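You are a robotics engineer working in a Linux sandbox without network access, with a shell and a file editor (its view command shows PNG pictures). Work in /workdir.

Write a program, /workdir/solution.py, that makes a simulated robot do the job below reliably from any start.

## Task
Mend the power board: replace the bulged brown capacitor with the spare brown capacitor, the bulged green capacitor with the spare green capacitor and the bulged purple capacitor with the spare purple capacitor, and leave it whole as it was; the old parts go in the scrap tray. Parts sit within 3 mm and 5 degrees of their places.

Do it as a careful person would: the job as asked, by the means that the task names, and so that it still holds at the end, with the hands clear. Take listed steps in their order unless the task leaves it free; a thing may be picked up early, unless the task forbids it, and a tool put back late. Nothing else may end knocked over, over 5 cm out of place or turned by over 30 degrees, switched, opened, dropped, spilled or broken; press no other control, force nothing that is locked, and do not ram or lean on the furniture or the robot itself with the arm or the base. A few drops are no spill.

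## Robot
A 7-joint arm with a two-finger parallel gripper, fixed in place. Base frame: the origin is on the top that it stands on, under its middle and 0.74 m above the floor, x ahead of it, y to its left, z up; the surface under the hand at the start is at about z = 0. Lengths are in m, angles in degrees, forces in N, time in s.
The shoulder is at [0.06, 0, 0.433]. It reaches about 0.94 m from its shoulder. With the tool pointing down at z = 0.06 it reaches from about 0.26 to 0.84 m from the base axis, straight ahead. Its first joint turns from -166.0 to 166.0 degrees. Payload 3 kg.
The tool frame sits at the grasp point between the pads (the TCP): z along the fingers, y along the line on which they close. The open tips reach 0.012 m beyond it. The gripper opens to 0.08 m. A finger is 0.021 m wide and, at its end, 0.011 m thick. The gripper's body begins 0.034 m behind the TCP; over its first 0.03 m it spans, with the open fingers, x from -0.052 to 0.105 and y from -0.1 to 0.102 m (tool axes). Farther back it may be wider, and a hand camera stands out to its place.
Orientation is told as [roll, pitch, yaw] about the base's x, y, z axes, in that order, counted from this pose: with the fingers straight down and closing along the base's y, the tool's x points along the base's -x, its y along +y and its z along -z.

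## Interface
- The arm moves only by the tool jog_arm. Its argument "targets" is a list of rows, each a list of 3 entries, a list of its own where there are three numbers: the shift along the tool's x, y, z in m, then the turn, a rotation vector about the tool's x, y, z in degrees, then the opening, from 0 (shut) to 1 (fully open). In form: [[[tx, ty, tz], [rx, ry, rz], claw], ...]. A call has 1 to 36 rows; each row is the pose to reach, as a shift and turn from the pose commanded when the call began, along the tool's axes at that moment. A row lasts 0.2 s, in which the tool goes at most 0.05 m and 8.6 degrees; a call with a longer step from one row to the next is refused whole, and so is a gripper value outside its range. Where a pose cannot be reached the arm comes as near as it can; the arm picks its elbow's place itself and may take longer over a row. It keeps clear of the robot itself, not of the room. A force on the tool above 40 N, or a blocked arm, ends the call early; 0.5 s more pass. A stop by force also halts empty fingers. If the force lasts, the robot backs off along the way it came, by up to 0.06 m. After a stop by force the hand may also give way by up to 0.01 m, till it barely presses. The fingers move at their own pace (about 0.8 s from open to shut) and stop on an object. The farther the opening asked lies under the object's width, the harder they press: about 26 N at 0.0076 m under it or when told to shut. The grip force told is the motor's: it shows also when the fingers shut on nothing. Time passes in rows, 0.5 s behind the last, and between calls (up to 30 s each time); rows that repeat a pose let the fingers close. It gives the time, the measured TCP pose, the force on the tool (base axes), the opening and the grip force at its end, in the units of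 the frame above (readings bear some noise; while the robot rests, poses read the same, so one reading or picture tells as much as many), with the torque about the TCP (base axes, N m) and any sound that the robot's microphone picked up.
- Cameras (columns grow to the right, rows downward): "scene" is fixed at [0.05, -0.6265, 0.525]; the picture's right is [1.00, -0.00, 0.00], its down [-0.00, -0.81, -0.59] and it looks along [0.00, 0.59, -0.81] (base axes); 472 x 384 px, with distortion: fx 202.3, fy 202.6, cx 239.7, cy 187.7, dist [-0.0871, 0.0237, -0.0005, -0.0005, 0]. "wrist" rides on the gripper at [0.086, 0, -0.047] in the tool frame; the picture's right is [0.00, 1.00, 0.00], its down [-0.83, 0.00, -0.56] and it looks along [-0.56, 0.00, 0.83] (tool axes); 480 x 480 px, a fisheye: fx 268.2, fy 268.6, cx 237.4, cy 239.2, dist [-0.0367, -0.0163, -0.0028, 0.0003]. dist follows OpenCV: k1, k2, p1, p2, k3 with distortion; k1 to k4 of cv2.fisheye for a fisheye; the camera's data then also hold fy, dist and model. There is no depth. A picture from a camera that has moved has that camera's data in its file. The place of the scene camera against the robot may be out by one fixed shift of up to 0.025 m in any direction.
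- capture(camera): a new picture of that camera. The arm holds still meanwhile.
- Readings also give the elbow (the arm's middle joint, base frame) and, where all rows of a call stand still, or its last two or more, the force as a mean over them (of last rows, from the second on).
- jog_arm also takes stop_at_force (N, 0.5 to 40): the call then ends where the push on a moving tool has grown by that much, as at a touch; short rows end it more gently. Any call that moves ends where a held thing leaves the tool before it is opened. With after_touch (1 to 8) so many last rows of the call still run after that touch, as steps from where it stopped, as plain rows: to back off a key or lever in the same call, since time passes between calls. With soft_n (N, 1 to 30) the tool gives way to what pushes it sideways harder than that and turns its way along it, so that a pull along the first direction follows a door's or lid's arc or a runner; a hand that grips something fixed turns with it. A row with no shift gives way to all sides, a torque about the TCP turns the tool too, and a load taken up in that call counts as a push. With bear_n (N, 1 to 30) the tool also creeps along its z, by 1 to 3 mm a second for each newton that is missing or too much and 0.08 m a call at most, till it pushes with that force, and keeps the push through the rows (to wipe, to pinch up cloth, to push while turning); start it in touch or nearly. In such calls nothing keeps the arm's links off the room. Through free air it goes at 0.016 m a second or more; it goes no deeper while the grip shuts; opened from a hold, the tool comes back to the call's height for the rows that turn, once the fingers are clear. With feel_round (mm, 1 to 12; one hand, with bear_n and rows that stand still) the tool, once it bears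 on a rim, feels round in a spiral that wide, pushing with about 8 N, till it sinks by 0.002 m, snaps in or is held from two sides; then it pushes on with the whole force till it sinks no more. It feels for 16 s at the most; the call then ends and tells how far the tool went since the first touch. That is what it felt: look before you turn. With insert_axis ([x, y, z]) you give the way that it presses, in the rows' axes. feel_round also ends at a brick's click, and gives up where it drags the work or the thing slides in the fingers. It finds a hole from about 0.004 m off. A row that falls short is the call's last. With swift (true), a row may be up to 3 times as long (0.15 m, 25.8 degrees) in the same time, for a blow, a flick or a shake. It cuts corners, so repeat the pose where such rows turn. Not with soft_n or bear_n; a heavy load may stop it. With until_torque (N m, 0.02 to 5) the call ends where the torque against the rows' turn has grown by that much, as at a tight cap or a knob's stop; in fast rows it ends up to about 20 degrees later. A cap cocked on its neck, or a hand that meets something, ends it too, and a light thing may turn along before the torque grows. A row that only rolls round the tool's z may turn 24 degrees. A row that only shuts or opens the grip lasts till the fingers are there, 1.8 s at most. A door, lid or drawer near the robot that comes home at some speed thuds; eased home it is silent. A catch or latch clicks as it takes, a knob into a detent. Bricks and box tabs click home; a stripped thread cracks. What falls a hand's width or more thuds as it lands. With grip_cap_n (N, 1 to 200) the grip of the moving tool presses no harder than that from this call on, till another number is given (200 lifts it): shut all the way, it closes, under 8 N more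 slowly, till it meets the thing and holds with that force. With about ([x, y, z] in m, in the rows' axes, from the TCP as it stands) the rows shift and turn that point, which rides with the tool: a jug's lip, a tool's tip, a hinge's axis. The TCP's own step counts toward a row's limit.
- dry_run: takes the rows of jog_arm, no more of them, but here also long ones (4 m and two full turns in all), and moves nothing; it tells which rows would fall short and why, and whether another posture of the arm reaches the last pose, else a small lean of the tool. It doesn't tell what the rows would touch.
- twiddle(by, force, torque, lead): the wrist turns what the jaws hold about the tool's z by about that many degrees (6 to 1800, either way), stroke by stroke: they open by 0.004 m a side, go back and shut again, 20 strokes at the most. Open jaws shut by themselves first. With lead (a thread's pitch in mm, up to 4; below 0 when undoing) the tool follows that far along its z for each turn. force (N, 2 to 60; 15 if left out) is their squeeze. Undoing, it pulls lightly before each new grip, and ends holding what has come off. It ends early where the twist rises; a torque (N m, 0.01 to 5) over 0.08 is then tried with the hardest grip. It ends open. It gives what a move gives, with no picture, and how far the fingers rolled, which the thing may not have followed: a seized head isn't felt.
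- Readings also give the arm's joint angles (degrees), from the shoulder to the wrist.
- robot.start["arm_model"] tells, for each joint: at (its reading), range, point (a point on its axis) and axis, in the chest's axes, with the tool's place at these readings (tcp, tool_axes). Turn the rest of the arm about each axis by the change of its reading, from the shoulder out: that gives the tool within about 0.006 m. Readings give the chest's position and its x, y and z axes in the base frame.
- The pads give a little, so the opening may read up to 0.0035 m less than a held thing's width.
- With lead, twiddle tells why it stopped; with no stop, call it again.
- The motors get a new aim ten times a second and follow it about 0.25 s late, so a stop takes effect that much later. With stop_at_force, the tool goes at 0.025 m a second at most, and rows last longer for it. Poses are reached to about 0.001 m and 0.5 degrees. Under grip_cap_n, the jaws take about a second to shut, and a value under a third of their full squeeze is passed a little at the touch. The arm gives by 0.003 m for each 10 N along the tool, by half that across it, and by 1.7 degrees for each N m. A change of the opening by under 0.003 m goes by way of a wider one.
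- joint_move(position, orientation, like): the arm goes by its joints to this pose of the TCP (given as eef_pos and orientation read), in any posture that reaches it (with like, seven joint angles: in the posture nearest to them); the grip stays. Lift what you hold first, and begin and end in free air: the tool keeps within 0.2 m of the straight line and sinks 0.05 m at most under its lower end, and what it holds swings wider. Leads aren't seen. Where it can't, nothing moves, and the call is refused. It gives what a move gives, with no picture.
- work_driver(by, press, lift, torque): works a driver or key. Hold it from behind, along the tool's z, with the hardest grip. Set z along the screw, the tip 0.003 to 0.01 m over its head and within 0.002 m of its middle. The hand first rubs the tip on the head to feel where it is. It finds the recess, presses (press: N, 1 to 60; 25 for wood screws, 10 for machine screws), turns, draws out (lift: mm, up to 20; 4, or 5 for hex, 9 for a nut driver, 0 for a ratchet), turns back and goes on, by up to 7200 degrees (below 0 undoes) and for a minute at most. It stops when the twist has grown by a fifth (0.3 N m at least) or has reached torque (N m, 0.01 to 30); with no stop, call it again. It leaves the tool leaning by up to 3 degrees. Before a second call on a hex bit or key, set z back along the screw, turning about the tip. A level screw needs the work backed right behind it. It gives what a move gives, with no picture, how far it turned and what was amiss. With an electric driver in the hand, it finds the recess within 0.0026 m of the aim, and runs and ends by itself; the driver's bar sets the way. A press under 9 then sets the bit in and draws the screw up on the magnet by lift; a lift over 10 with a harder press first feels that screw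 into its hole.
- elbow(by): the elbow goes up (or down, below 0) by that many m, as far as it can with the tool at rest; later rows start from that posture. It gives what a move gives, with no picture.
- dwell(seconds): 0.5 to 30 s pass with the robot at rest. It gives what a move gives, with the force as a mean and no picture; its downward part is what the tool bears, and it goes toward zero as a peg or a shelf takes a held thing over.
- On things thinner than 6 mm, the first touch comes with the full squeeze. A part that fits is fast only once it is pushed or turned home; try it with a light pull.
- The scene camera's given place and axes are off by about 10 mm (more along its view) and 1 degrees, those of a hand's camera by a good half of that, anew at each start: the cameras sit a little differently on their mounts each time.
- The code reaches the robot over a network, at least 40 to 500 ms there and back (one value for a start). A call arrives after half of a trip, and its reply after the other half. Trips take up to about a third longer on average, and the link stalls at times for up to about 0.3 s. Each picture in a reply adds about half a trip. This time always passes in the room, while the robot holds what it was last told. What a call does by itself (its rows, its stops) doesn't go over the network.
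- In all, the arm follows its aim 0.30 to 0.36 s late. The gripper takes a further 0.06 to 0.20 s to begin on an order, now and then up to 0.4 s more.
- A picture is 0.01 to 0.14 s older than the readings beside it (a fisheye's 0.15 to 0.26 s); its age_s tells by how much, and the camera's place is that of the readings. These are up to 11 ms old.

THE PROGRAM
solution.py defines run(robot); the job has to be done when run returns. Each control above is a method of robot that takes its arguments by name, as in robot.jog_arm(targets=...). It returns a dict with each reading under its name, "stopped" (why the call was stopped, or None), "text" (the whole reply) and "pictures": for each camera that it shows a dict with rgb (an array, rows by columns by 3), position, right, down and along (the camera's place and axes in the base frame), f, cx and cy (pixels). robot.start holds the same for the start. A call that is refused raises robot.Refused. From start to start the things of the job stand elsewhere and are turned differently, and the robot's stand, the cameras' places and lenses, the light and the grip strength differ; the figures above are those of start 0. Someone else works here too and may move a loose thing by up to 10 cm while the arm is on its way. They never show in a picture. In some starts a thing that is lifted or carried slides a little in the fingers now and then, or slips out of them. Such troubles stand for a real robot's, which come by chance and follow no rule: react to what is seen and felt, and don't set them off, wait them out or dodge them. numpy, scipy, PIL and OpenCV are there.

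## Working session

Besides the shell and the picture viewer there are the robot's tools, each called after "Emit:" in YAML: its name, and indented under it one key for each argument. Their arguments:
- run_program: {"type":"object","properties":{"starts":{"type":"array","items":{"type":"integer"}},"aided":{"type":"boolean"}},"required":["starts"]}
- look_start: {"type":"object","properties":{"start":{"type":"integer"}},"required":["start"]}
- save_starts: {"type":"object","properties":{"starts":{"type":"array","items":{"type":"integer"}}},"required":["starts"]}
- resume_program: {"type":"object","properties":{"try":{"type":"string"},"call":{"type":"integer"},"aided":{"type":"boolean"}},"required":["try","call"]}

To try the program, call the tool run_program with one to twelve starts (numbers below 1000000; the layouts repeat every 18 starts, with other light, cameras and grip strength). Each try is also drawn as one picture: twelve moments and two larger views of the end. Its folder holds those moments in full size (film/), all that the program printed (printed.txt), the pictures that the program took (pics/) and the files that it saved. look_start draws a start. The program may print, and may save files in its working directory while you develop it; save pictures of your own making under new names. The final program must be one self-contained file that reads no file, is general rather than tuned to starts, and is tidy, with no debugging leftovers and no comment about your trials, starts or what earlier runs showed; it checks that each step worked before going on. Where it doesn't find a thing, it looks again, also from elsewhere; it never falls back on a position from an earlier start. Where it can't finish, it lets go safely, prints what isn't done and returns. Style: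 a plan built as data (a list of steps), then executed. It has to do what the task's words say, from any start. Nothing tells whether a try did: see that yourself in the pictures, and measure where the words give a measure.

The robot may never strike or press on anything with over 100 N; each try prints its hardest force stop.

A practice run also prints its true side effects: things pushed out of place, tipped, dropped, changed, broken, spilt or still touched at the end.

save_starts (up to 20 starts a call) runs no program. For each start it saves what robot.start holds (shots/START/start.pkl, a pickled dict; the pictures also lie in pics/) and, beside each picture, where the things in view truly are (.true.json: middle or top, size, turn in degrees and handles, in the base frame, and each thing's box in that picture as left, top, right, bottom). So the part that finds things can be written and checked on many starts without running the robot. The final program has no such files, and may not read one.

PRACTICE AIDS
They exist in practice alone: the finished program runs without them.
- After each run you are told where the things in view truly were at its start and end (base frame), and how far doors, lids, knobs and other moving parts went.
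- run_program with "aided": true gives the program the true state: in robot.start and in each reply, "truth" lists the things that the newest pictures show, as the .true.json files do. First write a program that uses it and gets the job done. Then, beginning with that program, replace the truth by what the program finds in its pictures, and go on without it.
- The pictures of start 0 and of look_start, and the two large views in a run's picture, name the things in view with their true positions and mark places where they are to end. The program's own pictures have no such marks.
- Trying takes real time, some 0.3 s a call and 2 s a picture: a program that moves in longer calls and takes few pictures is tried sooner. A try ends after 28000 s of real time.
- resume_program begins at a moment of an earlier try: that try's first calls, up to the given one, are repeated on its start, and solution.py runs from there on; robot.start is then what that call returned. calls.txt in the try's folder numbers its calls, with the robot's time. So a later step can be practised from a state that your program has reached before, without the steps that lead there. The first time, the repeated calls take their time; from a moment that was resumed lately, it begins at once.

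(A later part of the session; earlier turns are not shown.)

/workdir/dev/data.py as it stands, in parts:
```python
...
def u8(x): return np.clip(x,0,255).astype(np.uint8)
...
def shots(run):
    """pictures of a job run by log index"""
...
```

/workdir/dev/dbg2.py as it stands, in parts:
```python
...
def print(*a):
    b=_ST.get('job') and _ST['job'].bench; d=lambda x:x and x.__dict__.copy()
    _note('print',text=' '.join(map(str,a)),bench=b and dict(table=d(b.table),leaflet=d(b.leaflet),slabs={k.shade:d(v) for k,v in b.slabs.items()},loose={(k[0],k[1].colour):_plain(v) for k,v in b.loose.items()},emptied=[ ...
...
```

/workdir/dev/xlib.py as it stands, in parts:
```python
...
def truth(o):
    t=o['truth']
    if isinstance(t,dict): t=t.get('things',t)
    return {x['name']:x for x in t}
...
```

Emit:
run_program:
  starts: [3006,3007,3008,3009,3010,3011,3012,3013,3014,3015,3016,3017]
  aided: true

```text
start 3006: the program ran to its end; ended at 555 s after 482 calls; force stops 0; side effects: none; picture: runs/051_start3006/film.png
truly, at the start (base frame, m): dead power board middle [0.132, -0.31, 0.031], turned -88.0 degrees; spare brown capacitor middle [-0.025, -0.457, 0.009], turned 95.0 degrees; spare green capacitor middle [0.081, -0.522, 0.008], turned -114.0 degrees; spare purple capacitor middle [0.057, -0.653, 0.006], turned 5.0 degrees; bulged brown capacitor middle [0.095, -0.282, 0.045], turned -88.0 degrees; bulged green capacitor middle [0.136, -0.356, 0.041], turned -88.0 degrees; bulged purple capacitor middle [0.099, -0.392, 0.039], turned -88.0 degrees; scrap top [0.168, -0.542, 0.004], turned -92.0 degrees; spares tray middle [-0.028, -0.593, 0.007], turned -105.0 degrees; scrap tray middle [0.168, -0.542, 0.014], turned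 -92.0 degrees
truly, at the end (base frame, m): dead power board middle [0.132, -0.31, 0.031], turned -88.0 degrees; spare brown capacitor middle [0.095, -0.282, 0.043], turned -88.0 degrees; spare green capacitor middle [0.136, -0.357, 0.04], turned -88.0 degrees; spare purple capacitor middle [0.099, -0.392, 0.038], turned -88.0 degrees; bulged brown capacitor middle [0.159, -0.528, 0.013], turned -148.0 degrees; bulged green capacitor middle [0.17, -0.582, 0.012], turned -104.0 degrees; bulged purple capacitor middle [0.191, -0.503, 0.01], turned -71.0 degrees; scrap top [0.168, -0.542, 0.004], turned -92.0 degrees; scrap tray middle [0.168, -0.542, 0.014], turned -92.0 degrees; orange plug middle [0.328, -0.216, 0.009], turned -90.0 degrees; red plug middle [0.328, -0.181, 0.009], turned -90.0 degrees; repair leaflet middle [0.417, -0.479, 0.133], turned -80.0 degrees; spares tray middle [-0.028, -0.593, 0.007], turned -105.0 degrees; purple plug middle [0.328, -0.146, 0.009], turned -90.0 degrees; pink plug middle [0.328, -0.111, 0.009], turned -90.0 degrees; white plug middle [0.328, -0.076, 0.009], turned -90.0 degrees
12 of 12 cpu 52 MB 276 []

start 3007: the program ran to its end; ended at 749 s after 481 calls; force stops 0; side effects: none; picture: runs/051_start3007/film.png
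truly, at the start (base frame, m): dead power board middle [0.276, 0.129, 0.031], turned 22.0 degrees; spare brown capacitor middle [0.607, 0.282, 0.009], turned -49.0 degrees; spare green capacitor middle [0.524, 0.257, 0.008], turned 29.0 degrees; spare purple capacitor middle [0.587, 0.34, 0.006], turned -93.0 degrees; bulged brown capacitor middle [0.262, 0.084, 0.045], turned 22.0 degrees; bulged green capacitor middle [0.318, 0.148, 0.041], turned 22.0 degrees; bulged purple capacitor middle [0.364, 0.125, 0.039], turned 22.0 degrees; scrap top [0.418, 0.41, 0.004], turned 36.0 degrees; repair leaflet middle [0.169, 0.516, 0.133], turned 40.0 degrees; dusting brush middle [0.351, 0.681, 0.065], turned -135.0 degrees; dust blower middle [0.404, 0.635, 0.059], turned -135.0 degrees; orange plug middle [0.027, 0.279, 0.009], turned 45.0 degrees; scrap tray middle [0.418, 0.41, 0.014], turned 36.0 degrees; orange lead middle [-0.053, 0.359, 0.006]
truly, at the end (base frame, m): dead power board middle [0.276, 0.129, 0.031], turned 22.0 degrees; spare brown capacitor middle [0.262, 0.084, 0.043], turned 22.0 degrees; spare green capacitor middle [0.319, 0.148, 0.04], turned 22.0 degrees; spare purple capacitor middle [0.364, 0.125, 0.038], turned 22.0 degrees; bulged brown capacitor middle [0.399, 0.415, 0.013], turned -105.0 degrees; bulged green capacitor middle [0.457, 0.437, 0.012], turned -14.0 degrees; bulged purple capacitor middle [0.405, 0.384, 0.01], turned -72.0 degrees; scrap top [0.418, 0.411, 0.004], turned 36.0 degrees; spares tray middle [0.469, 0.283, 0.007], turned 47.0 degrees; scrap tray middle [0.418, 0.411, 0.014], turned 36.0 degrees; orange plug middle [0.027, 0.279, 0.009], turned 45.0 degrees; repair leaflet middle [0.169, 0.516, 0.133],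 turned 40.0 degrees
12 of 12 cpu 51 MB 277 []

start 3008: the program ran to its end; ended at 706 s after 549 calls; force stops 0; side effects: none; picture: runs/051_start3008/film.png
truly, at the start (base frame, m): dead power board middle [0.304, -0.003, 0.031], turned -19.0 degrees; spare brown capacitor middle [0.698, -0.089, 0.009], turned 180.0 degrees; spare green capacitor middle [0.484, -0.149, 0.023], turned -55.0 degrees; spare purple capacitor middle [0.632, -0.053, 0.006], turned -173.0 degrees; bulged brown capacitor middle [0.264, -0.028, 0.045], turned -19.0 degrees; bulged green capacitor middle [0.349, -0.016, 0.041], turned -19.0 degrees; bulged purple capacitor middle [0.368, -0.063, 0.039], turned -19.0 degrees; scrap top [0.57, 0.069, 0.004], turned -24.0 degrees; spares tray middle [0.552, -0.136, 0.007], turned 6.0 degrees; scrap tray middle [0.57, 0.069, 0.014], turned -24.0 degrees
truly, at the end (base frame, m): dead power board middle [0.304, -0.003, 0.031], turned -19.0 degrees; spare brown capacitor middle [0.265, -0.028, 0.043], turned -19.0 degrees; spare green capacitor middle [0.349, -0.017, 0.04], turned -19.0 degrees; spare purple capacitor middle [0.369, -0.064, 0.038], turned -19.0 degrees; bulged brown capacitor middle [0.58, 0.082, 0.013], turned -152.0 degrees; bulged green capacitor middle [0.539, 0.09, 0.012], turned -13.0 degrees; scrap top [0.57, 0.069, 0.004], turned -24.0 degrees; scrap tray middle [0.57, 0.069, 0.014], turned -24.0 degrees; spares tray middle [0.553, -0.136, 0.007], turned 5.0 degrees; orange plug middle [0.216, 0.228, 0.009], turned 0.0 degrees; red plug middle [0.181, 0.228, 0.009], turned 0.0 degrees; repair leaflet middle [0.472, 0.301, 0.133], turned -5.0 degrees; purple plug middle [0.146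, 0.228, 0.009], turned 0.0 degrees; pink plug middle [0.111, 0.228, 0.009], turned 0.0 degrees; orange lead middle [0.216, 0.341, 0.006]; red lead middle [0.181, 0.341, 0.006]
12 of 12 cpu 57 MB 278 ['the arm finds no clear way there']

start 3009: the program ran to its end; ended at 636 s after 555 calls; force stops 0; side effects: none; picture: runs/051_start3009/film.png
truly, at the start (base frame, m): dead power board middle [0.233, -0.183, 0.031], turned -46.0 degrees; spare brown capacitor middle [0.2, -0.361, 0.009], turned -30.0 degrees; spare green capacitor middle [0.034, -0.301, 0.008], turned 129.0 degrees; spare purple capacitor middle [0.276, -0.518, 0.006], turned 17.0 degrees; bulged brown capacitor middle [0.186, -0.186, 0.045], turned -46.0 degrees; bulged green capacitor middle [0.267, -0.215, 0.041], turned -46.0 degrees; bulged purple capacitor middle [0.263, -0.265, 0.039], turned -46.0 degrees; scrap top [0.417, -0.323, 0.004], turned -49.0 degrees; repair leaflet middle [0.505, -0.105, 0.133], turned -49.0 degrees; scrap tray middle [0.417, -0.323, 0.014], turned -49.0 degrees; dust blower middle [0.635, -0.334, 0.059], turned 135.0 degrees; spares tray middle [0.339, -0.46, 0.007], turned -48.0 degrees; dusting brush middle [0.681, -0.281, 0.065], turned 135.0 degrees; swab tube middle [0.684, -0.383, 0.047], turned -45.0 degrees; screen spray middle [0.73, -0.33, 0.062], turned -45.0 degrees
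truly, at the end (base frame, m): dead power board middle [0.233, -0.183, 0.031], turned -46.0 degrees; spare brown capacitor middle [0.187, -0.186, 0.043], turned -46.0 degrees; spare green capacitor middle [0.267, -0.215, 0.04], turned -46.0 degrees; spare purple capacitor middle [0.263, -0.265, 0.038], turned -46.0 degrees; bulged brown capacitor middle [0.435, -0.356, 0.013], turned -150.0 degrees; bulged green capacitor middle [0.377, -0.331, 0.012], turned 16.0 degrees; bulged purple capacitor middle [0.421, -0.299, 0.01], turned -75.0 degrees; scrap top [0.417, -0.323, 0.004], turned -49.0 degrees; scrap tray middle [0.417, -0.323, 0.014], turned -49.0 degrees; repair leaflet middle [0.505, -0.105, 0.133], turned -49.0 degrees; orange plug middle [0.279, 0.044, 0.009], turned -45.0 degrees; spares tray middle [0.338, -0.46, 0.007], turned -47.0 degrees; red plug middle [0.254, 0.069, 0.009], turned -45.0 degrees; purple plug middle [0.229, 0.093, 0.009], turned -45.0 degrees; pink plug middle [0.204, 0.118, 0.009], turned -45.0 degrees; orange lead middle [0.359, 0.124, 0.006]
12 of 12 cpu 65 MB 279 ['the arm was stopped on its way']

start 3010: the program ran to its end; ended at 528 s after 425 calls; force stops 0; side effects: none; picture: runs/051_start3010/film.png
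truly, at the start (base frame, m): dead power board middle [0.304, -0.046, 0.031], turned 8.0 degrees; spare brown capacitor middle [0.464, 0.087, 0.009], turned -92.0 degrees; spare green capacitor middle [0.538, -0.181, 0.008], turned -151.0 degrees; spare purple capacitor middle [0.458, -0.186, 0.006], turned 157.0 degrees; bulged brown capacitor middle [0.279, -0.085, 0.045], turned 8.0 degrees; bulged green capacitor middle [0.349, -0.038, 0.041], turned 8.0 degrees; bulged purple capacitor middle [0.388, -0.071, 0.039], turned 8.0 degrees; scrap top [0.569, 0.054, 0.004], turned -1.0 degrees; spares tray middle [0.603, -0.078, 0.007], turned 4.0 degrees
truly, at the end (base frame, m): dead power board middle [0.304, -0.046, 0.031], turned 8.0 degrees; spare brown capacitor middle [0.279, -0.085, 0.043], turned 8.0 degrees; spare green capacitor middle [0.369, -0.012, 0.038], turned -123.0 degrees; spare purple capacitor middle [0.458, -0.186, 0.006], turned 157.0 degrees; bulged brown capacitor middle [0.595, 0.039, 0.013], turned -151.0 degrees; bulged green capacitor middle [0.545, 0.05, 0.012], turned 166.0 degrees; bulged purple capacitor middle [0.388, -0.071, 0.039], turned 8.0 degrees; scrap top [0.569, 0.054, 0.004], turned -1.0 degrees; scrap tray middle [0.569, 0.054, 0.014], turned -1.0 degrees; repair leaflet middle [0.478, 0.262, 0.133], turned 8.0 degrees; spares tray middle [0.603, -0.078, 0.007], turned 4.0 degrees; orange plug middle [0.216, 0.228, 0.009], turned 0.0 degrees; red plug middle [0.181, 0.228, 0.009], turned 0.0 degrees; purple plug middle [0.146, 0.228, 0.009], turned 0.0 degrees; pink plug middle [0.111, 0.228, 0.009], turned 0.0 degrees; white plug middle [0.076, 0.228, 0.009], turned 0.0 degrees
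8 of 12 cpu 62 MB 266 ['the spare brown capacitor could not be grasped', 'the fingers are empty', 'the spare green capacitor has slipped out of the fingers', 'the spare green capacitor cannot be got at', 'the spare green capacitor cannot be got at', 'the spare green capacitor cannot be got at', 'the spare green capacitor cannot be got at', 'the spare green capacitor cannot be got at', 'the spare green capacitor cannot be got at', 'the spare green capacitor cannot be got at', 'Not done: seat the spare green capacitor; put the bulged purple capacitor in the scrap tray; seat the spare purple capacitor; check the mended board']

start 3011: the program ran to its end; ended at 700 s after 567 calls; force stops 0; side effects: none; picture: runs/051_start3011/film.png
truly, at the start (base frame, m): dead power board middle [0.297, 0.108, 0.031], turned -24.0 degrees; spare brown capacitor middle [0.459, -0.021, 0.009], turned -19.0 degrees; spare green capacitor middle [0.724, 0.064, 0.008], turned 37.0 degrees; spare purple capacitor middle [0.422, -0.048, 0.006], turned -91.0 degrees; bulged brown capacitor middle [0.255, 0.087, 0.045], turned -24.0 degrees; bulged green capacitor middle [0.34, 0.091, 0.041], turned -24.0 degrees; bulged purple capacitor middle [0.356, 0.043, 0.039], turned -24.0 degrees; scrap top [0.589, 0.175, 0.004], turned -9.0 degrees; repair leaflet middle [0.476, 0.38, 0.133], turned 5.0 degrees; orange plug middle [0.216, 0.328, 0.009], turned 0.0 degrees; orange lead middle [0.216, 0.441, 0.006]; red plug middle [0.181, 0.328, 0.009], turned 0.0 degrees; red lead middle [0.181, 0.441, 0.006]; purple plug middle [0.146, 0.328, 0.009], turned 0.0 degrees; purple lead middle [0.146, 0.441, 0.006]; pink plug middle [0.111, 0.328, 0.009], turned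 0.0 degrees
truly, at the end (base frame, m): dead power board middle [0.297, 0.108, 0.031], turned -24.0 degrees; spare brown capacitor middle [0.255, 0.087, 0.043], turned -24.0 degrees; spare green capacitor middle [0.34, 0.091, 0.04], turned -24.0 degrees; spare purple capacitor middle [0.356, 0.043, 0.038], turned -24.0 degrees; bulged brown capacitor middle [0.583, 0.159, 0.013], turned 166.0 degrees; bulged green capacitor middle [0.636, 0.173, 0.012], turned -135.0 degrees; scrap top [0.589, 0.175, 0.004], turned -9.0 degrees; spares tray middle [0.562, 0.012, 0.007], turned 4.0 degrees; scrap tray middle [0.589, 0.175, 0.014], turned -9.0 degrees; repair leaflet middle [0.476, 0.38, 0.133], turned 5.0 degrees; orange plug middle [0.216, 0.328, 0.009], turned 0.0 degrees; red plug middle [0.181, 0.328, 0.009], turned 0.0 degrees; purple plug middle [0.146, 0.328, 0.009], turned 0.0 degrees; pink plug middle [0.111, 0.328, 0.009], turned 0.0 degrees; white plug middle [0.076, 0.328, 0.009], turned 0.0 degrees; orange lead middle [0.216, 0.441, 0.006]
12 of 12 cpu 66 MB 282 ['the spare brown capacitor is no longer where it was', 'the spare brown capacitor could not be grasped', 'the spare brown capacitor could not be grasped', 'the spare brown capacitor could not be grasped']

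start 3012: the program ran to its end; ended at 624 s after 533 calls; force stops 0; side effects: none; picture: runs/051_start3012/film.png
truly, at the start (base frame, m): dead power board middle [0.328, 0.121, 0.031], turned -22.0 degrees; spare brown capacitor middle [0.579, 0.069, 0.009], turned -22.0 degrees; spare green capacitor middle [0.619, -0.068, 0.008], turned 172.0 degrees; spare purple capacitor middle [0.391, -0.032, 0.006], turned -15.0 degrees; bulged brown capacitor middle [0.287, 0.099, 0.045], turned -22.0 degrees; bulged green capacitor middle [0.371, 0.106, 0.041], turned -22.0 degrees; bulged purple capacitor middle [0.389, 0.058, 0.039], turned -22.0 degrees; scrap top [0.599, 0.162, 0.004], turned 2.0 degrees; repair leaflet middle [0.483, 0.385, 0.133], turned 4.0 degrees; scrap tray middle [0.599, 0.162, 0.014], turned 2.0 degrees; spares tray middle [0.555, 0.003, 0.007], turned 0.0 degrees; dust blower middle [0.735, 0.313, 0.059], turned 180.0 degrees
truly, at the end (base frame, m): dead power board middle [0.328, 0.121, 0.031], turned -22.0 degrees; spare brown capacitor middle [0.286, 0.099, 0.043], turned -22.0 degrees; spare green capacitor middle [0.371, 0.105, 0.04], turned -22.0 degrees; spare purple capacitor middle [0.389, 0.058, 0.038], turned -22.0 degrees; bulged brown capacitor middle [0.587, 0.147, 0.013], turned -150.0 degrees; bulged green capacitor middle [0.641, 0.136, 0.012], turned -151.0 degrees; bulged purple capacitor middle [0.602, 0.18, 0.01], turned 65.0 degrees; scrap top [0.599, 0.162, 0.004], turned 2.0 degrees; spares tray middle [0.553, 0.002, 0.007], turned 0.0 degrees; scrap tray middle [0.599, 0.162, 0.014], turned 2.0 degrees; repair leaflet middle [0.483, 0.385, 0.133], turned 4.0 degrees; orange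 plug middle [0.216, 0.328, 0.009], turned 0.0 degrees; red plug middle [0.181, 0.328, 0.009], turned 0.0 degrees; purple plug middle [0.146, 0.328, 0.009], turned 0.0 degrees; pink plug middle [0.111, 0.328, 0.009], turned 0.0 degrees; orange lead middle [0.216, 0.441, 0.006]
12 of 12 cpu 60 MB 281 ['the spare purple capacitor is no longer where it was']

start 3013: the program ran to its end; ended at 697 s after 445 calls; force stops 0; side effects: none; picture: runs/051_start3013/film.png
truly, at the start (base frame, m): dead power board middle [0.298, 0.02, 0.031], turned -13.0 degrees; spare brown capacitor middle [0.697, -0.048, 0.009], turned -95.0 degrees; spare green capacitor middle [0.68, -0.182, 0.008], turned -118.0 degrees; bulged brown capacitor middle [0.26, -0.008, 0.045], turned -13.0 degrees; bulged green capacitor middle [0.343, 0.012, 0.041], turned -13.0 degrees; bulged purple capacitor middle [0.368, -0.033, 0.039], turned -13.0 degrees; scrap top [0.526, 0.048, 0.004], turned 13.0 degrees; spares tray middle [0.525, -0.096, 0.007], turned -2.0 degrees
truly, at the end (base frame, m): dead power board middle [0.298, 0.02, 0.031], turned -13.0 degrees; spare brown capacitor middle [0.261, -0.009, 0.043], turned -13.0 degrees; spare green capacitor middle [0.343, 0.011, 0.04], turned -13.0 degrees; spare purple capacitor middle [0.367, -0.033, 0.038], turned -13.0 degrees; bulged brown capacitor middle [0.52, 0.02, 0.013], turned 77.0 degrees; bulged green capacitor middle [0.533, 0.09, 0.012], turned -76.0 degrees; bulged purple capacitor middle [0.569, 0.053, 0.01], turned -117.0 degrees; scrap top [0.526, 0.048, 0.004], turned 13.0 degrees; scrap tray middle [0.526, 0.048, 0.014], turned 13.0 degrees; spares tray middle [0.525, -0.096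, 0.007], turned -2.0 degrees; repair leaflet middle [0.472, 0.282, 0.133], turned 6.0 degrees; orange plug middle [0.216, 0.228, 0.009], turned 0.0 degrees; red plug middle [0.181, 0.228, 0.009], turned 0.0 degrees; purple plug middle [0.146, 0.228, 0.009], turned 0.0 degrees; pink plug middle [0.111, 0.228, 0.009], turned 0.0 degrees; orange lead middle [0.216, 0.341, 0.006]
12 of 12 cpu 49 MB 274 []

start 3014: the program ran to its end; ended at 552 s after 487 calls; force stops 0; side effects: none; picture: runs/051_start3014/film.png
truly, at the start (base frame, m): dead power board middle [0.31, 0.024, 0.031], turned 34.0 degrees; spare brown capacitor middle [0.586, -0.118, 0.009], turned -59.0 degrees; spare green capacitor middle [0.531, -0.127, 0.008], turned -117.0 degrees; spare purple capacitor middle [0.709, -0.033, 0.007], turned 149.0 degrees; bulged brown capacitor middle [0.305, -0.022, 0.045], turned 34.0 degrees; bulged green capacitor middle [0.348, 0.051, 0.041], turned 34.0 degrees; bulged purple capacitor middle [0.397, 0.038, 0.039], turned 34.0 degrees; scrap top [0.569, 0.096, 0.004], turned 7.0 degrees; scrap tray middle [0.569, 0.096, 0.014], turned 7.0 degrees; spares tray middle [0.574, -0.042, 0.007], turned 4.0 degrees; repair leaflet middle [0.472, 0.327, 0.133], turned -4.0 degrees; dust blower middle [0.735, 0.263, 0.059], turned 180.0 degrees
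truly, at the end (base frame, m): dead power board middle [0.31, 0.024, 0.031], turned 34.0 degrees; spare brown capacitor middle [0.305, -0.022, 0.043], turned 34.0 degrees; spare green capacitor middle [0.348, 0.052, 0.04], turned 34.0 degrees; spare purple capacitor middle [0.397, 0.038, 0.038], turned 33.0 degrees; bulged brown capacitor middle [0.566, 0.103, 0.013], turned -59.0 degrees; bulged green capacitor middle [0.612, 0.075, 0.012], turned -149.0 degrees; bulged purple capacitor middle [0.527, 0.077, 0.01], turned 107.0 degrees; scrap top [0.569, 0.096, 0.004], turned 7.0 degrees; scrap tray middle [0.569, 0.096, 0.014], turned 7.0 degrees; spares tray middle [0.574, -0.041, 0.007], turned 4.0 degrees; repair leaflet middle [0.472, 0.327, 0.133], turned -4.0 degrees; orange plug middle [0.216, 0.278, 0.009], turned 0.0 degrees; red plug middle [0.181, 0.278, 0.009], turned 0.0 degrees; purple plug middle [0.146, 0.278, 0.009], turned 0.0 degrees; pink plug middle [0.111, 0.278, 0.009], turned 0.0 degrees; orange lead middle [0.216, 0.391, 0.006]
12 of 12 cpu 54 MB 279 []

start 3015: the program ran to its end; ended at 471 s after 411 calls; force stops 0; side effects: none; picture: runs/051_start3015/film.png
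truly, at the start (base frame, m): dead power board middle [0.3, 0.088, 0.031], turned -4.0 degrees; spare brown capacitor middle [0.506, 0.004, 0.009], turned -36.0 degrees; spare green capacitor middle [0.576, 0.041, 0.023], turned -70.0 degrees; spare purple capacitor middle [0.457, -0.017, 0.006], turned -90.0 degrees; bulged brown capacitor middle [0.267, 0.054, 0.045], turned -4.0 degrees; bulged green capacitor middle [0.346, 0.086, 0.041], turned -4.0 degrees; bulged purple capacitor middle [0.377, 0.046, 0.039], turned -4.0 degrees; scrap top [0.525, 0.175, 0.004], turned 0.0 degrees; scrap tray middle [0.525, 0.175, 0.014], turned 0.0 degrees; repair leaflet middle [0.481, 0.37, 0.133], turned -5.0 degrees; spares tray middle [0.607, 0.006, 0.007], turned 2.0 degrees
truly, at the end (base frame, m): dead power board middle [0.3, 0.088, 0.031], turned -4.0 degrees; spare brown capacitor middle [0.268, 0.054, 0.043], turned -4.0 degrees; spare green capacitor middle [0.346, 0.086, 0.04], turned -4.0 degrees; spare purple capacitor middle [0.377, 0.046, 0.038], turned -4.0 degrees; bulged brown capacitor middle [0.488, 0.178, 0.013], turned -105.0 degrees; bulged green capacitor middle [0.555, 0.184, 0.012], turned -59.0 degrees; bulged purple capacitor middle [0.52, 0.174, 0.01], turned 19.0 degrees; scrap top [0.525, 0.175, 0.004], turned 0.0 degrees; scrap tray middle [0.525, 0.175, 0.014], turned 0.0 degrees; repair leaflet middle [0.481, 0.37, 0.133], turned -5.0 degrees; orange plug middle [0.216, 0.328, 0.009], turned 0.0 degrees; red plug middle [0.181, 0.328, 0.009], turned 0.0 degrees; spares tray middle [0.606, 0.005, 0.007], turned 3.0 degrees; purple plug middle [0.146, 0.328, 0.009], turned 0.0 degrees; pink plug middle [0.111, 0.328, 0.009], turned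 0.0 degrees; white plug middle [0.076, 0.328, 0.009], turned 0.0 degrees
12 of 12 cpu 46 MB 274 []

start 3016: the program ran to its end; ended at 520 s after 429 calls; force stops 0; side effects: none; picture: runs/051_start3016/film.png
truly, at the start (base frame, m): dead power board middle [0.321, 0.029, 0.031], turned 22.0 degrees; spare brown capacitor middle [0.526, -0.162, 0.009], turned -85.0 degrees; spare green capacitor middle [0.69, -0.095, 0.008], turned -149.0 degrees; spare purple capacitor middle [0.771, -0.044, 0.007], turned -45.0 degrees; bulged brown capacitor middle [0.306, -0.015, 0.045], turned 22.0 degrees; bulged green capacitor middle [0.363, 0.048, 0.041], turned 22.0 degrees; bulged purple capacitor middle [0.409, 0.025, 0.039], turned 22.0 degrees; scrap top [0.598, 0.024, 0.004], turned 168.0 degrees; spares tray middle [0.555, -0.097, 0.007], turned 0.0 degrees
truly, at the end (base frame, m): dead power board middle [0.321, 0.029, 0.031], turned 21.0 degrees; spare brown capacitor middle [0.306, -0.015, 0.043], turned 21.0 degrees; spare green capacitor middle [0.363, 0.048, 0.04], turned 21.0 degrees; spare purple capacitor middle [0.408, 0.025, 0.038], turned 22.0 degrees; bulged brown capacitor middle [0.59, 0.037, 0.013], turned 31.0 degrees; bulged green capacitor middle [0.649, 0.051, 0.012], turned 122.0 degrees; bulged purple capacitor middle [0.633, 0.014, 0.01], turned -21.0 degrees; scrap top [0.598, 0.024, 0.004], turned 168.0 degrees; spares tray middle [0.555, -0.097, 0.007], turned 0.0 degrees; scrap tray middle [0.598, 0.024, 0.014], turned 168.0 degrees; repair leaflet middle [0.482, 0.296, 0.133], turned -7.0 degrees; orange plug middle [0.216, 0.228, 0.009], turned 0.0 degrees; red plug middle [0.181, 0.228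, 0.009], turned 0.0 degrees; purple plug middle [0.146, 0.228, 0.009], turned 0.0 degrees; pink plug middle [0.111, 0.228, 0.009], turned 0.0 degrees; orange lead middle [0.216, 0.341, 0.006]
12 of 12 cpu 49 MB 274 []

start 3017: the program ran to its end; ended at 608 s after 481 calls; force stops 0; side effects: none; picture: runs/051_start3017/film.png
truly, at the start (base frame, m): dead power board middle [0.319, 0.103, 0.031], turned -24.0 degrees; spare brown capacitor middle [0.697, 0.046, 0.009], turned 122.0 degrees; spare green capacitor middle [0.669, -0.079, 0.008], turned 161.0 degrees; spare purple capacitor middle [0.348, -0.067, 0.006], turned 156.0 degrees; bulged brown capacitor middle [0.277, 0.082, 0.045], turned -24.0 degrees; bulged green capacitor middle [0.362, 0.087, 0.041], turned -24.0 degrees; bulged purple capacitor middle [0.378, 0.038, 0.039], turned -24.0 degrees; scrap top [0.591, 0.143, 0.004], turned -19.0 degrees; spares tray middle [0.552, -0.025, 0.007], turned -2.0 degrees; scrap tray middle [0.591, 0.143, 0.014], turned -19.0 degrees
truly, at the end (base frame, m): dead power board middle [0.319, 0.103, 0.031], turned -23.0 degrees; spare brown capacitor middle [0.277, 0.082, 0.043], turned -23.0 degrees; spare green capacitor middle [0.362, 0.087, 0.04], turned -23.0 degrees; spare purple capacitor middle [0.377, 0.038, 0.038], turned -24.0 degrees; bulged brown capacitor middle [0.585, 0.125, 0.013], turned 165.0 degrees; bulged green capacitor middle [0.543, 0.135, 0.012], turned -60.0 degrees; scrap top [0.591, 0.143, 0.004], turned -19.0 degrees; spares tray middle [0.552, -0.025, 0.007], turned -2.0 degrees; scrap tray middle [0.591, 0.143, 0.014], turned -19.0 degrees; repair leaflet middle [0.471, 0.385, 0.133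], turned 1.0 degrees; orange plug middle [0.216, 0.328, 0.009], turned 0.0 degrees; red plug middle [0.181, 0.328, 0.009], turned 0.0 degrees; purple plug middle [0.146, 0.328, 0.009], turned 0.0 degrees; pink plug middle [0.111, 0.328, 0.009], turned 0.0 degrees; white plug middle [0.076, 0.328, 0.009], turned 0.0 degrees; orange lead middle [0.216, 0.441, 0.006]
12 of 12 cpu 50 MB 277 []
```

```bash
cd /workdir/dev; python chk.py 051; python tr.py 051_start3009/ -q | grep -n -B8 -A6 "stopped on its way"; echo ------; python tr.py 051_start3011/ -q | grep -n -B12 -A3 "could not be grasped" | cut -c1-200
```

```text
051_start3006 OK 
051_start3007 OK 
051_start3008 OK {'spares tray': 10} 153:bulged br slid [-0.  0.  3.]
051_start3009 OK 
051_start3010 ['spare green', 'spare purple', 'old purple']  500:LOST
051_start3011 OK  190:spare bro moved 93
051_start3012 OK  322:bulged gr slid [ 1. -1.  2.] 602:spare pur moved 101
051_start3013 OK  358:spare gre slid [ 1. -0.  4.] 406:spare gre slid [-2.  1.  3.]
051_start3014 OK  99:spare bro moved 66
051_start3015 OK {'spares tray': 15}
051_start3016 OK  349:spare gre slid [-0.  0.  2.]
051_start3017 OK  579:spare pur slid [-0. -1.  2.]
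19-38   dry: would fall short: row 1 (row 1: the arm would meet the robot's body; short by 0.013 m and 91.0 degrees; another posture of the arm reaches the last po
20-41 joint_move REFUSED it found no way there; nothing moved
21-43 joint_move REFUSED it found no way there; nothing moved
22-44 joint_move REFUSED it found no way there; nothing moved
23-45   c25 t30 joint  [ 217.8 -157.8  126.2] [10 10 91] F [ 0.1 -1.   0.6] op79.9  the arm was blocked (arm near the robot's body); the commanded pose is
24-47 joint_move REFUSED it found no way there; nothing moved
25-48 joint_move REFUSED it found no way there; nothing moved
26-49 joint_move REFUSED it found no way there; nothing moved
27:50 >>> the arm was stopped on its way
28-51 == recover ()
29-53 == calibrate_camera ()
30-59   dry: would fall short: row 1 (row 1: the arm would meet the robot's body; short by 0.013 m and 91.0 degrees; another posture of the arm reaches the last po
31-62 joint_move REFUSED it found no way there; nothing moved
32-64 joint_move REFUSED it found no way there; nothing moved
33-66 joint_move REFUSED it found no way there; nothing moved
------
73-183     fit_can (can(brown [583.4 156.3  11.9] 76) 0.57)
74-185 >>> Done: put the bulged brown capacitor in the scrap tray
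75-186 == take_spare (brown)
76-187 == pick_up ((spare brown))
77-194     fit_can (can(brown [ 482.2 -101.8    9.5] 128) 4.94e-12)
78-195 >>> the spare brown capacitor is no longer where it was
79-196 == recover ()
80-199 == take_spare (brown)
81-200 == pick_up ((spare brown))
82-201 == inspect ((spare brown) [459.8 -18.5   9.5])
83-210     fit_can (can(brown [470.2  73.    9. ] 105) 0.714)
84-218     fit_can (can(brown [470.1  73.2   9. ] 105) 0.56)
85:221 >>> the spare brown capacitor could not be grasped
86-222 == recover ()
87-225 == take_spare (brown)
88-226 == pick_up ((spare brown))
89-227 == inspect ((spare brown) [470.2  73.    9. ])
90-236     fit_can (can(brown [470.2  73.7   9.7] 105) 0.739)
91-244     fit_can (can(brown [470.1  73.7   9.7] 106) 0.55)
92:247 >>> the spare brown capacitor could not be grasped
93-248 == recover ()
94-251 == take_spare (brown)
95-252 == pick_up ((spare brown))
96-253 == inspect ((spare brown) [470.2  73.7   9.7])
97-262     fit_can (can(brown [470.3  73.8  10. ] 105) 0.731)
98-265   dry: would fall short: row 1 (row 1: joint 7 at its end (1 is at the shoulder); short by 0.037 m and 79.0 degrees; another posture of the arm reaches the l
99-271     fit_can (can(brown [471.   72.6  10. ] 104) 0.789)
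100:274 >>> the spare brown capacitor could not be grasped
101-275 == recover ()
102-278 == take_spare (brown)
103-279 == pick_up ((spare brown))
```

```bash
cd /workdir/dev; python tr.py 051_start3010/ -q | grep -n -B12 -A3 "could not be grasped" | cut -c1-200; echo; python tr.py 051_start3010/ -q | grep -n -B8 -A40 "fingers are empty" | cut -c1-200
```

```text
67-148     fit_rim (block([303.4 -45.4] 8.1) (1, 4))
68-149     track (True block([303.4 -45.4] 8.1))
69-150     find_holes ([278.8 -85.4  29.8] 0.848)
70-151 == scrap_old (brown)
71-152   dry: would fall short: row 1 (row 1: joint 5, 7 at its end (1 is at the shoulder); short by 0.164 m and 76.0 degrees; another posture of the arm reaches th
72-159     track (True block([567.5  55.4] 179.7))
73-164 == inspect ((bulged brown) [585.   55.3  38. ])
74-173     fit_can (can(brown [596.3  36.7  12.3] 120) 0.849)
75-175 >>> Done: put the bulged brown capacitor in the scrap tray
76-176 == take_spare (brown)
77-177 == pick_up ((spare brown))
78-187     fit_can (can(brown [465.8  87.1   9.5] 4) 0.59)
79:190 >>> the spare brown capacitor could not be grasped
80-191 == recover ()
81-194 == take_spare (brown)
82-195 == pick_up ((spare brown))

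168-458     find_holes ([603.  -78.1  13. ] 0.432)
169-459 == push_in (([602.4 -82.2  33.2] (3, 3)) foam)
170-464 == pick_up ((spare green))
171-486     fit_can (can(green [602.6 -77.7  25.5] U) 0.441)
172-493     locate_grip (grip([ 0.4 -0.1 -2.7] l0.8 r150.0) 0.522)
173-494     find_roll (grip([ 0.4 -0.1 -2.7] l0.8 r151.0) 0.858)
174-495 == seat_spare (green)
175-496 == plug (board ((0.046 0.002)) (180))
176:501 >>> the fingers are empty
177-502 == recover ()
178-503 >>> the spare green capacitor has slipped out of the fingers
179-505   c327 t401 jog_a  [349.3 -37.2  97.3] [  0  -1 159] F [-0.3  0.8  0.3] op0.0  stopped in row 1: the held thing left the tool; the commanded pose is 
180-506 == take_spare (green)
181-507 == pick_up ((spare green))
182-508 == inspect ((spare green) [349.4 -37.2  97.3])
183-519     fit_can (can(green [346.4  -6.5  37.1] 147) 0.678)
184-521 == drags ((spare green))
185-528     fit_can (can(green [346.9  -6.2  37.1] 155) 0.751)
186-533 == inspect ((spare green) [371.9  -4.   37.1])
187-543     fit_can (can(green [367.8 -10.9  37.7] 147) 0.856)
188-545 == drags ((spare green))
189-546 >>> the spare green capacitor cannot be got at
190-547 == recover ()
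191-549 == take_spare (green)
192-550 == pick_up ((spare green))
193-551 == inspect ((spare green) [367.8 -10.9  37.7])
194-562     fit_can (can(green [367.6 -10.7  37.7] 147) 0.86)
195-564 >>> the spare green capacitor cannot be got at
196-565 == recover ()
197-567 == take_spare (green)
198-568 == pick_up ((spare green))
199-569 == inspect ((spare green) [367.6 -10.7  37.7])
200-580     fit_can (can(green [367.8 -10.8  38. ] 147) 0.856)
201-582 >>> the spare green capacitor cannot be got at
202-583 == recover ()
203-585 == take_spare (green)
204-586 == pick_up ((spare green))
205-587 == inspect ((spare green) [367.8 -10.8  38. ])
206-598     fit_can (can(green [367.8 -11.   37.9] 147) 0.86)
207-600 >>> the spare green capacitor cannot be got at
208-601 == recover ()
209-603 == take_spare (green)
210-604 == pick_up ((spare green))
211-605 == inspect ((spare green) [367.8 -11.   37.9])
212-616     fit_can (can(green [367.8 -10.9  38.1] 147) 0.861)
213-618 >>> the spare green capacitor cannot be got at
214-619 == recover ()
215-621 == take_spare (green)
216-622 == pick_up ((spare green))
```

```bash
cd /workdir/dev; python tr.py 051_start3011/ 210 310 | cut -c1-220; echo; python tr.py 051_start3010/ 178 215 | cut -c1-220;  python tr.py 051_start3009/ 28 100 | cut -c1-220
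```

```text
210     fit_can (can(brown [470.2  73.    9. ] 105) 0.714)
212   c127 t162 jog_a  [470.5  64.   91.5] [  0   5 -90] F [ 0.3 -0.1  0.2] op26.1  
214   c129 t164 joint  [472.2  65.2  59.4] [  0   0 -75] F [-0.3  0.5 -0.4] op26.1  
217   capture
218     fit_can (can(brown [470.1  73.2   9. ] 105) 0.56)
219   c133 t166 jog_a  [472.6  65.5  44.9] [  0   0 -75] F [ 0.7 -0.3  0.4] op26.1  
220   c134 t168 jog_a {'stop_at_force': 4.0} [471.8  65.   20.9] [  0   0 -75] F [-0.4  0.4  0. ] op26.1  stopped in row 6: the force on the tool changed by as much as was aske
221 >>> the spare brown capacitor could not be grasped
222 == recover ()
224   c136 t171 jog_a  [472.5  65.9  66.4] [  0   0 -75] F [-0.6 -1.  -0.1] op26.1  
225 == take_spare (brown)
226 == pick_up ((spare brown))
227 == inspect ((spare brown) [470.2  73.    9. ])
229   c138 t174 joint  [469.   26.   98.2] [  0  34 -90] F [-0.4  0.2 -0.5] op26.1  
231   capture
233   c142 t177 joint  [470.2  64.8  91.8] [  0   5 -90] F [ 0.5 -0.5 -0.4] op26.1  
235   capture
236     fit_can (can(brown [470.2  73.7   9.7] 105) 0.739)
238   c145 t180 jog_a  [470.3  64.8  92. ] [  0   5 -90] F [-0.7 -0.4 -0.8] op26.1  
240   c147 t183 joint  [472.6  65.8  60. ] [  0   0 -75] F [-0.4  0.1 -0.3] op26.1  
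243   capture
244     fit_can (can(brown [470.1  73.7   9.7] 106) 0.55)
245   c151 t186 jog_a  [474.   65.9  44.2] [  0   0 -74] F [-0.2  0.6 -0.9] op26.1  
246   c152 t188 jog_a {'stop_at_force': 4.0} [473.   65.6  20.3] [  0   0 -74] F [ 0.1 -0.1 -0.9] op26.1  stopped in row 6: the force on the tool changed by as much as was aske
247 >>> the spare brown capacitor could not be grasped
248 == recover ()
250   c154 t190 jog_a  [472.9  66.6  65.6] [  0   0 -74] F [ 0.9 -0.4  0.7] op26.1  
251 == take_spare (brown)
252 == pick_up ((spare brown))
253 == inspect ((spare brown) [470.2  73.7   9.7])
255   c156 t193 joint  [469.5  26.7  98.3] [  0  34 -90] F [0.7 0.  0.2] op26.1  
257   capture
259   c160 t197 joint  [470.6  64.2  91.6] [  0   5 -90] F [ 0.7 -0.1  0. ] op26.1  
261   capture
262     fit_can (can(brown [470.3  73.8  10. ] 105) 0.731)
264   c163 t200 jog_a  [470.7  64.1  91.6] [  0   5 -90] F [ 0.2  0.7 -1.1] op26.1  
265   dry: would fall short: row 1 (row 1: joint 7 at its end (1 is at the shoulder); short by 0.037 m and 79.0 degrees; another posture of the arm reaches the l
266   c165 t203 joint  [487.2  60.8  75.5] [1 1 8] F [-0.3 -0.1 -0.3] op26.1  
267   c166 t206 joint  [472.5  65.7  60.2] [  0   0 105] F [0.7 0.1 0.4] op26.1  
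270   capture
271     fit_can (can(brown [471.   72.6  10. ] 104) 0.789)
272   c170 t208 jog_a  [472.3  64.7  45.8] [  0   0 104] F [-0.1 -0.4 -0.5] op26.1  
273   c171 t210 jog_a {'stop_at_force': 4.0} [472.6  64.9  20.6] [  0   0 104] F [1.  0.6 1.6] op26.1  stopped in row 6: the force on the tool changed by as much as was aske
274 >>> the spare brown capacitor could not be grasped
275 == recover ()
277   c173 t213 jog_a  [473.1  65.1  66.3] [  0   0 104] F [ 0.3  0.  -0.6] op26.1  
278 == take_spare (brown)
279 == pick_up ((spare brown))
280 == inspect ((spare brown) [470.3  73.8  10. ])
282   c175 t216 joint  [470.7 121.   98.6] [ 0 34 90] F [ 0.3  0.6 -1. ] op26.1  
284   capture
286   c179 t219 joint  [470.1  82.4  92. ] [ 0  5 90] F [-0.5  0.5 -0.4] op26.1  
288   capture
289     fit_can (can(brown [470.8  73.    9.8] 105) 0.887)
291   c182 t222 jog_a  [470.1  82.3  91.9] [ 0  5 90] F [ 0.1 -0.7 -0.1] op26.1  
293   c184 t225 joint  [471.1  72.6  61.4] [  7   0 105] F [-0.1  0.2 -1.2] op26.1  
296   capture
297     fit_can (can(brown [471.2  73.2   9.8] 105) 0.786)
298   c188 t228 jog_a  [471.2  72.6  45.8] [  7   0 105] F [-0.4  0.   0.7] op26.1  
299   c189 t230 jog_a {'stop_at_force': 4.0} [471.3  73.2  16.7] [  7   0 105] F [ 0.2  0.  -0.1] op26.1  
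300   c190 t231 jog_a  [471.1  73.1  16.7] [  7   0 105] F [ 0.7 -0.4  0.6] op17.0  
301   c191 t233 jog_a  [471.4  73.1  61.3] [  7   0 105] F [ 0.   0.1 -0.4] op17.0  
302 == stand_spare_up (brown)
303 == lay_at_edge ()
305   c193 t237 joint  [412.1 -11.2  56.1] [   5   -4 -173] F [-0.3  0.9  0.2] op17.0  
306   c194 t240 joint  [289.8 -75.6  60.9] [  0   0 -90] F [ 1.  -0.9 -0.5] op17.0  
309   capture
310     track_edge [-0.  -0.5 -0. ]

178   c99 t120 jog_a  [613.7  35.   79.6] [0 5 0] F [-0.1  0.2 -0.2] op26.0  
179   c100 t122 jog_a  [613.7  35.   79.6] [0 5 0] F [-0.2 -0.2 -0.5] op26.0  
180   c101 t124 jog_a  [613.7  35.   79.6] [0 5 0] F [ 0.1 -0.3  0.2] op26.0  
182   c103 t127 joint  [550.7  81.2  70. ] [12  3  1] F [-0.2 -0.2 -0.1] op26.0  
183   c104 t129 joint  [465.9  86.9  62.5] [14  0 -1] F [-0.1 -0.2 -0.7] op26.0  
186   capture
187     fit_can (can(brown [465.8  87.1   9.5] 4) 0.59)
188   c108 t132 jog_a  [466.1  86.8  47.1] [14  0  4] F [1.4 0.3 0.8] op26.0  
189   c109 t134 jog_a {'stop_at_force': 4.0} [465.6  87.1  27.4] [14  0  4] F [0.1 0.1 1.2] op26.0  stopped in row 6: the force on the tool changed by as much as was aske
190 >>> the spare brown capacitor could not be grasped
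191 == recover ()
193   c111 t137 jog_a  [465.2  87.9  72.9] [14  0  4] F [ 0.7 -1.7  0.2] op26.0  
194 == take_spare (brown)
195 == pick_up ((spare brown))
196 == inspect ((spare brown) [466.2  86.6   9.5])
198   c113 t139 joint  [447.8  71.9 103.1] [ 17  18 -63] F [ 0.6  0.4 -0.5] op26.0  
199   c114 t141 joint  [431.1  54.8  80.3] [   0   34 -135] F [-0.6 -0.3 -0.2] op26.0  
201   capture
203   c118 t145 joint  [434.7  49.2 100.6] [  0  20 -90] F [-0.1  0.7 -0.1] op26.0  
204   c119 t148 joint  [478.1  74.2  75.6] [  0   5 -45] F [ 0.2 -0.4  0.2] op26.0  
206   capture
207     fit_can (can(brown [466.3  87.6  10.2] -1) 0.783)
209   c122 t152 jog_a  [478.   74.1  75.6] [  0   5 -45] F [0. 0. 1.] op26.0  
210   c123 t154 jog_a  [478.   74.1  75.6] [  0   5 -45] F [-0.3 -0.8 -0.4] op26.0  
211   c124 t156 jog_a  [478.   74.1  75.6] [  0   5 -45] F [ 0.8 -0.6 -1. ] op26.0  
213   c126 t159 joint  [472.9  75.8  69.4] [  7   6 -22] F [0.9 0.2 0. ] op26.0  
214   c127 t161 joint  [466.6  87.6  63. ] [14  0 -1] F [1.5 0.5 0.7] op26.0  
28     fit_rim (block([ 402.4 -312.7] 131.4) (1, 4))
29     fit_rim (block([ 416.5 -331.4] 131.5) (1, 4))
30     find_slab block([ 416.5 -331.4] 131.5)
31 >>> Done: find the board, the trays and the leaflet
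32 == calibrate_camera ()
33   dry: would fall short: row 1 (row 1: the arm would meet the robot's body; short by 0.124 m and 50.0 degrees; another posture of the arm reaches the last po
34   c17 t18 joint  [ 378.6 -487.9  229.8] [ 30  23 141] F [-0.8  0.6  0.3] op79.9  
35   c18 t20 joint  [ 225.7 -183.1  151.2] [   0   15 -136] F [-0.5 -0.1  0.7] op79.9  
37   capture
38   dry: would fall short: row 1 (row 1: the arm would meet the robot's body; short by 0.013 m and 91.0 degrees; another posture of the arm reaches the last po
39   c22 t24 joint  [ 217.6 -147.4  122.5] [ -8  -2 171] F [-0.5  0.5 -0.3] op79.9  
40   c23 t27 joint  [ 210.1 -148.7  117.7] [  9  -2 117] F [0.5 0.  0.4] op79.9  
41 joint_move REFUSED it found no way there; nothing moved
42   c24 t29 joint  [ 217.7 -158.   126. ] [10 10 91] F [-1.2 -0.5 -0.5] op79.9  
43 joint_move REFUSED it found no way there; nothing moved
44 joint_move REFUSED it found no way there; nothing moved
45   c25 t30 joint  [ 217.8 -157.8  126.2] [10 10 91] F [ 0.1 -1.   0.6] op79.9  the arm was blocked (arm near the robot's body); the commanded pose is
47 joint_move REFUSED it found no way there; nothing moved
48 joint_move REFUSED it found no way there; nothing moved
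49 joint_move REFUSED it found no way there; nothing moved
50 >>> the arm was stopped on its way
51 == recover ()
53 == calibrate_camera ()
55   c29 t35 joint  [ 213.6 -143.7  119.1] [ -5  -6 157] F [-0.3 -0.6  0.1] op79.9  
56   c30 t38 joint  [ 225.5 -184.   151.4] [   0   15 -136] F [ 0.1  0.2 -0.3] op79.9  
58   capture
59   dry: would fall short: row 1 (row 1: the arm would meet the robot's body; short by 0.013 m and 91.0 degrees; another posture of the arm reaches the last po
60   c34 t43 joint  [ 236.5 -218.6  186.9] [  -2    0 -177] F [ 0.4 -0.9 -0.6] op79.9  
61   c35 t46 joint  [ 309.8 -226.5  275.6] [  4   8 141] F [-0.3  0.1  0.8] op79.9  
62 joint_move REFUSED it found no way there; nothing moved
63   c36 t47 joint  [ 297.7 -188.4  204. ] [  1  12 103] F [ 0.6  0.  -0.2] op79.9  
64 joint_move REFUSED it found no way there; nothing moved
65   c37 t48 joint  [ 273.1 -176.9  170.2] [ 1 15 84] F [ 0.3 -0.5 -0.5] op79.9  
66 joint_move REFUSED it found no way there; nothing moved
67   c38 t50 joint  [ 260.7 -175.1  184.4] [ 1 17 74] F [-0.7  0.7  0.9] op79.9  
68 joint_move REFUSED it found no way there; nothing moved
69   c39 t51 joint  [ 248.1 -172.1  160.4] [ 1 19 69] F [-0.1  0.1 -0.2] op79.9  
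70 joint_move REFUSED it found no way there; nothing moved
71 joint_move REFUSED it found no way there; nothing moved
72   c40 t53 joint  [ 244.  -171.4  179.6] [ 1 19 67] F [0.  0.1 1.1] op79.9  
73 joint_move REFUSED it found no way there; nothing moved
74 joint_move REFUSED it found no way there; nothing moved
75 joint_move REFUSED it found no way there; nothing moved
77   c42 t55 joint  [ 240.8 -171.   140.6] [ 0 20 44] F [-0.6  0.3 -0.1] op79.9  
79   capture
80   dry: would fall short: row 1 (row 1: the arm would meet the robot's body; short by 0.003 m and 11.0 degrees; another posture of the arm reaches the last po
81   c46 t59 joint  [ 321.  -271.5  267.5] [-14  26  43] F [0.1 0.6 0.2] op79.9  
82   c47 t61 joint  [ 464.  -240.7  192.7] [-20  -8  37] F [ 0.1 -0.1 -0.6] op79.9  
83   c48 t63 joint  [ 515.8 -368.8  264.6] [-38 -25  22] F [-0.9  0.4 -0.9] op79.9  
84   c49 t66 joint  [ 381.4 -477.1  320.4] [-44 -26  -4] F [-0.1 -0.3 -0.2] op79.9  
85   c50 t68 joint  [ 233.1 -416.   309.9] [-33 -16 -31] F [-0.4 -0.4  0.1] op79.9  
86   c51 t71 joint  [ 230.2 -259.3  284.9] [-12  -7 -45] F [0.1 0.4 0.1] op79.9  
87   c52 t72 joint  [ 233.1 -228.8  243.5] [ -6  -6 -52] F [-0.3  0.4  0.2] op79.9  
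88   c53 t74 joint  [ 216.3 -156.4  148.6] [  0   0 -66] F [ 0.2  0.1 -0.3] op79.9  
90   capture
92   c57 t78 joint  [ 220.5 -167.2  135. ] [   4    3 -126] F [ 0.1  0.7 -0.9] op79.9  
93   c58 t80 joint  [ 223.  -180.4  124.3] [  0  10 174] F [ 0.6  0.7 -0.3] op79.9  
95   capture
96     fit_rim (block([ 233.2 -182.8] 133.9) (4, 4))
97     fit_rim (block([ 581.6 -403.9] 315.0) (3, 1))
98     fit_rim (block([ 233.1 -182.8] 133.9) (1, 4))
99     fit_rim (block([ 233.3 -182.6] 134.0) (1, 4))
100     fit_rim (block([ 233.3 -181.6] 133.9) (1, 4))
```

```bash
cd /workdir/dev; cat view.py; python - <<'EOF'
from data import *
G=shots('051_start3011/'); H=shots('051_start3010/')
ids=[i for i in G.ids if 200<i<275]; print(ids); jd=[i for i in H.ids if 178<i<190 or 508<i<545]; print(jd)
ims=[u8(G[i].rgb) for i in ids[:3]]+[u8(H[i].rgb) for i in jd[:1]]+[u8(H[i].rgb) for i in jd[1:]][-4:]
cv2.imwrite('../v/a.png',np.vstack([np.hstack(ims[:4]),np.hstack(ims[4:8])])[...,::-1])
for i in ids[:3]: print({k:(np.array(v['centre'])*1000,v.get('yaw')) for k,v in G[i].truth.items() if 'spare b' in k or 'tray' in k or 'board' in k})
for i in jd: print({k:(np.array(v['centre'])*1000,v.get('yaw')) for k,v in H[i].truth.items() if 'spare b' in k or 'spare g' in k or 'p tray' in k or 'board' in k})
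EOF
```

```text
import pickle,cv2,numpy as np,sys
def load(run): return pickle.load(open(f'/workdir/runs/{run}/shots.pkl','rb'))
def sheet(ims,out,cols=3,scale=1.0,labels=None):
    H=max(i.shape[0] for i in ims); W=max(i.shape[1] for i in ims); L=[]
    for k,i in enumerate(ims):
        c=np.zeros((H,W,3),np.uint8); i=i if i.ndim==3 else np.dstack([i]*3); c[:i.shape[0],:i.shape[1]]=i[:,:,::-1]
        if scale!=1: c=cv2.resize(c,None,fx=scale,fy=scale,interpolation=cv2.INTER_CUBIC if scale>1 else cv2.INTER_AREA)
        if labels: cv2.putText(c,str(labels[k]),(4,16),0,0.5,(0,255,255),1)
        L.append(c)
    while len(L)%cols: L.append(np.zeros_like(L[0]))
    cv2.imwrite(out,np.vstack([np.hstack(L[i:i+cols]) for i in range(0,len(L),cols)]))
def ray(pic,uv):
    K=np.array([[pic['f'],0,pic['cx']],[0,pic['fy'],pic['cy']],[0,0,1]]); uv=np.array(uv,float).reshape(-1,1,2)
    n=(cv2.fisheye.undistortPoints(uv,K,np.array(pic['dist'],float)) if pic['model']=='fisheye' else cv2.undistortPoints(uv,K,np.array(pic['dist'],float))).reshape(-1,2)
    return n[:,:1]*pic['right']+n[:,1:]*pic['down']+pic['along']
def onz(pic,uv,z):
    d=ray(pic,uv); return pic['position']+d*((z-pic['position'][2])/d[:,2:])
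def log(run):
    import glob
    L=pickle.load(open((glob.glob(f'/workdir/runs/{run}/log.pkl')+glob.glob(f'/workdir/runs/{run}*/log.pkl'))[0],'rb'))
    for n,k,o in L:
        if isinstance(o,dict):
            for p in (o.get('pictures') or {}).values():
                if isinstance(p['rgb'],bytes): p['rgb']=cv2.imdecode(np.frombuffer(p['rgb'],np.uint8),1)
    return L
def pics(run,cam=None):
    return [(i,p['rgb']) for i,(n,k,o) in enumerate(log(run)) if n=='capture' for c,p in o['pictures'].items() if cam in (None,c)]
[205, 209, 217, 231, 235, 243, 257, 261, 270]
[186, 513, 518, 527, 537, 542]
{'dead power board': (array([297., 108.,  31.]), -24.0), 'spare brown capacitor': (array([471.,  71.,   9.]), -165.0), 'spares tray': (array([562.,  11.,   7.]), 5.0), 'scrap tray': (array([589., 175.,  14.]), -9.0)}
{'dead power board': (array([297., 108.,  31.]), -24.0), 'spare brown capacitor': (array([471.,  71.,   9.]), -165.0), 'spares tray': (array([562.,  11.,   7.]), 5.0), 'scrap tray': (array([589., 175.,  14.]), -9.0)}
{'dead power board': (array([297., 108.,  31.]), -24.0), 'spare brown capacitor': (array([471.,  71.,   9.]), -165.0), 'spares tray': (array([562.,  11.,   7.]), 5.0), 'scrap tray': (array([589., 175.,  14.]), -9.0)}
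{'dead power board': (array([304., -46.,  31.]), 8.0), 'spare brown capacitor': (array([464.,  87.,   9.]), -92.0), 'spare green capacitor': (array([ 538., -181.,    8.]), -151.0), 'scrap tray': (array([569.,  54.,  14.]), -1.0)}
{'dead power board': (array([304., -46.,  31.]), 8.0), 'spare brown capacitor': (array([279., -85.,  43.]), 8.0), 'spare green capacitor': (array([349.,  -8.,  38.]), -123.0), 'scrap tray': (array([569.,  54.,  14.]), -1.0)}
{'dead power board': (array([304., -46.,  31.]), 8.0), 'spare brown capacitor': (array([279., -85.,  43.]), 8.0), 'spare green capacitor': (array([349.,  -8.,  38.]), -123.0), 'scrap tray': (array([569.,  54.,  14.]), -1.0)}
{'dead power board': (array([304., -46.,  31.]), 8.0), 'spare brown capacitor': (array([279., -85.,  43.]), 8.0), 'spare green capacitor': (array([349.,  -8.,  38.]), -123.0), 'scrap tray': (array([569.,  54.,  14.]), -1.0)}
{'dead power board': (array([304., -46.,  31.]), 8.0), 'spare brown capacitor': (array([279., -85.,  43.]), 8.0), 'spare green capacitor': (array([369., -12.,  38.]), -123.0), 'scrap tray': (array([569.,  54.,  14.]), -1.0)}
{'dead power board': (array([304., -46.,  31.]), 8.0), 'spare brown capacitor': (array([279., -85.,  43.]), 8.0), 'spare green capacitor': (array([369., -12.,  38.]), -123.0), 'scrap tray': (array([569.,  54.,  14.]), -1.0)}
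```

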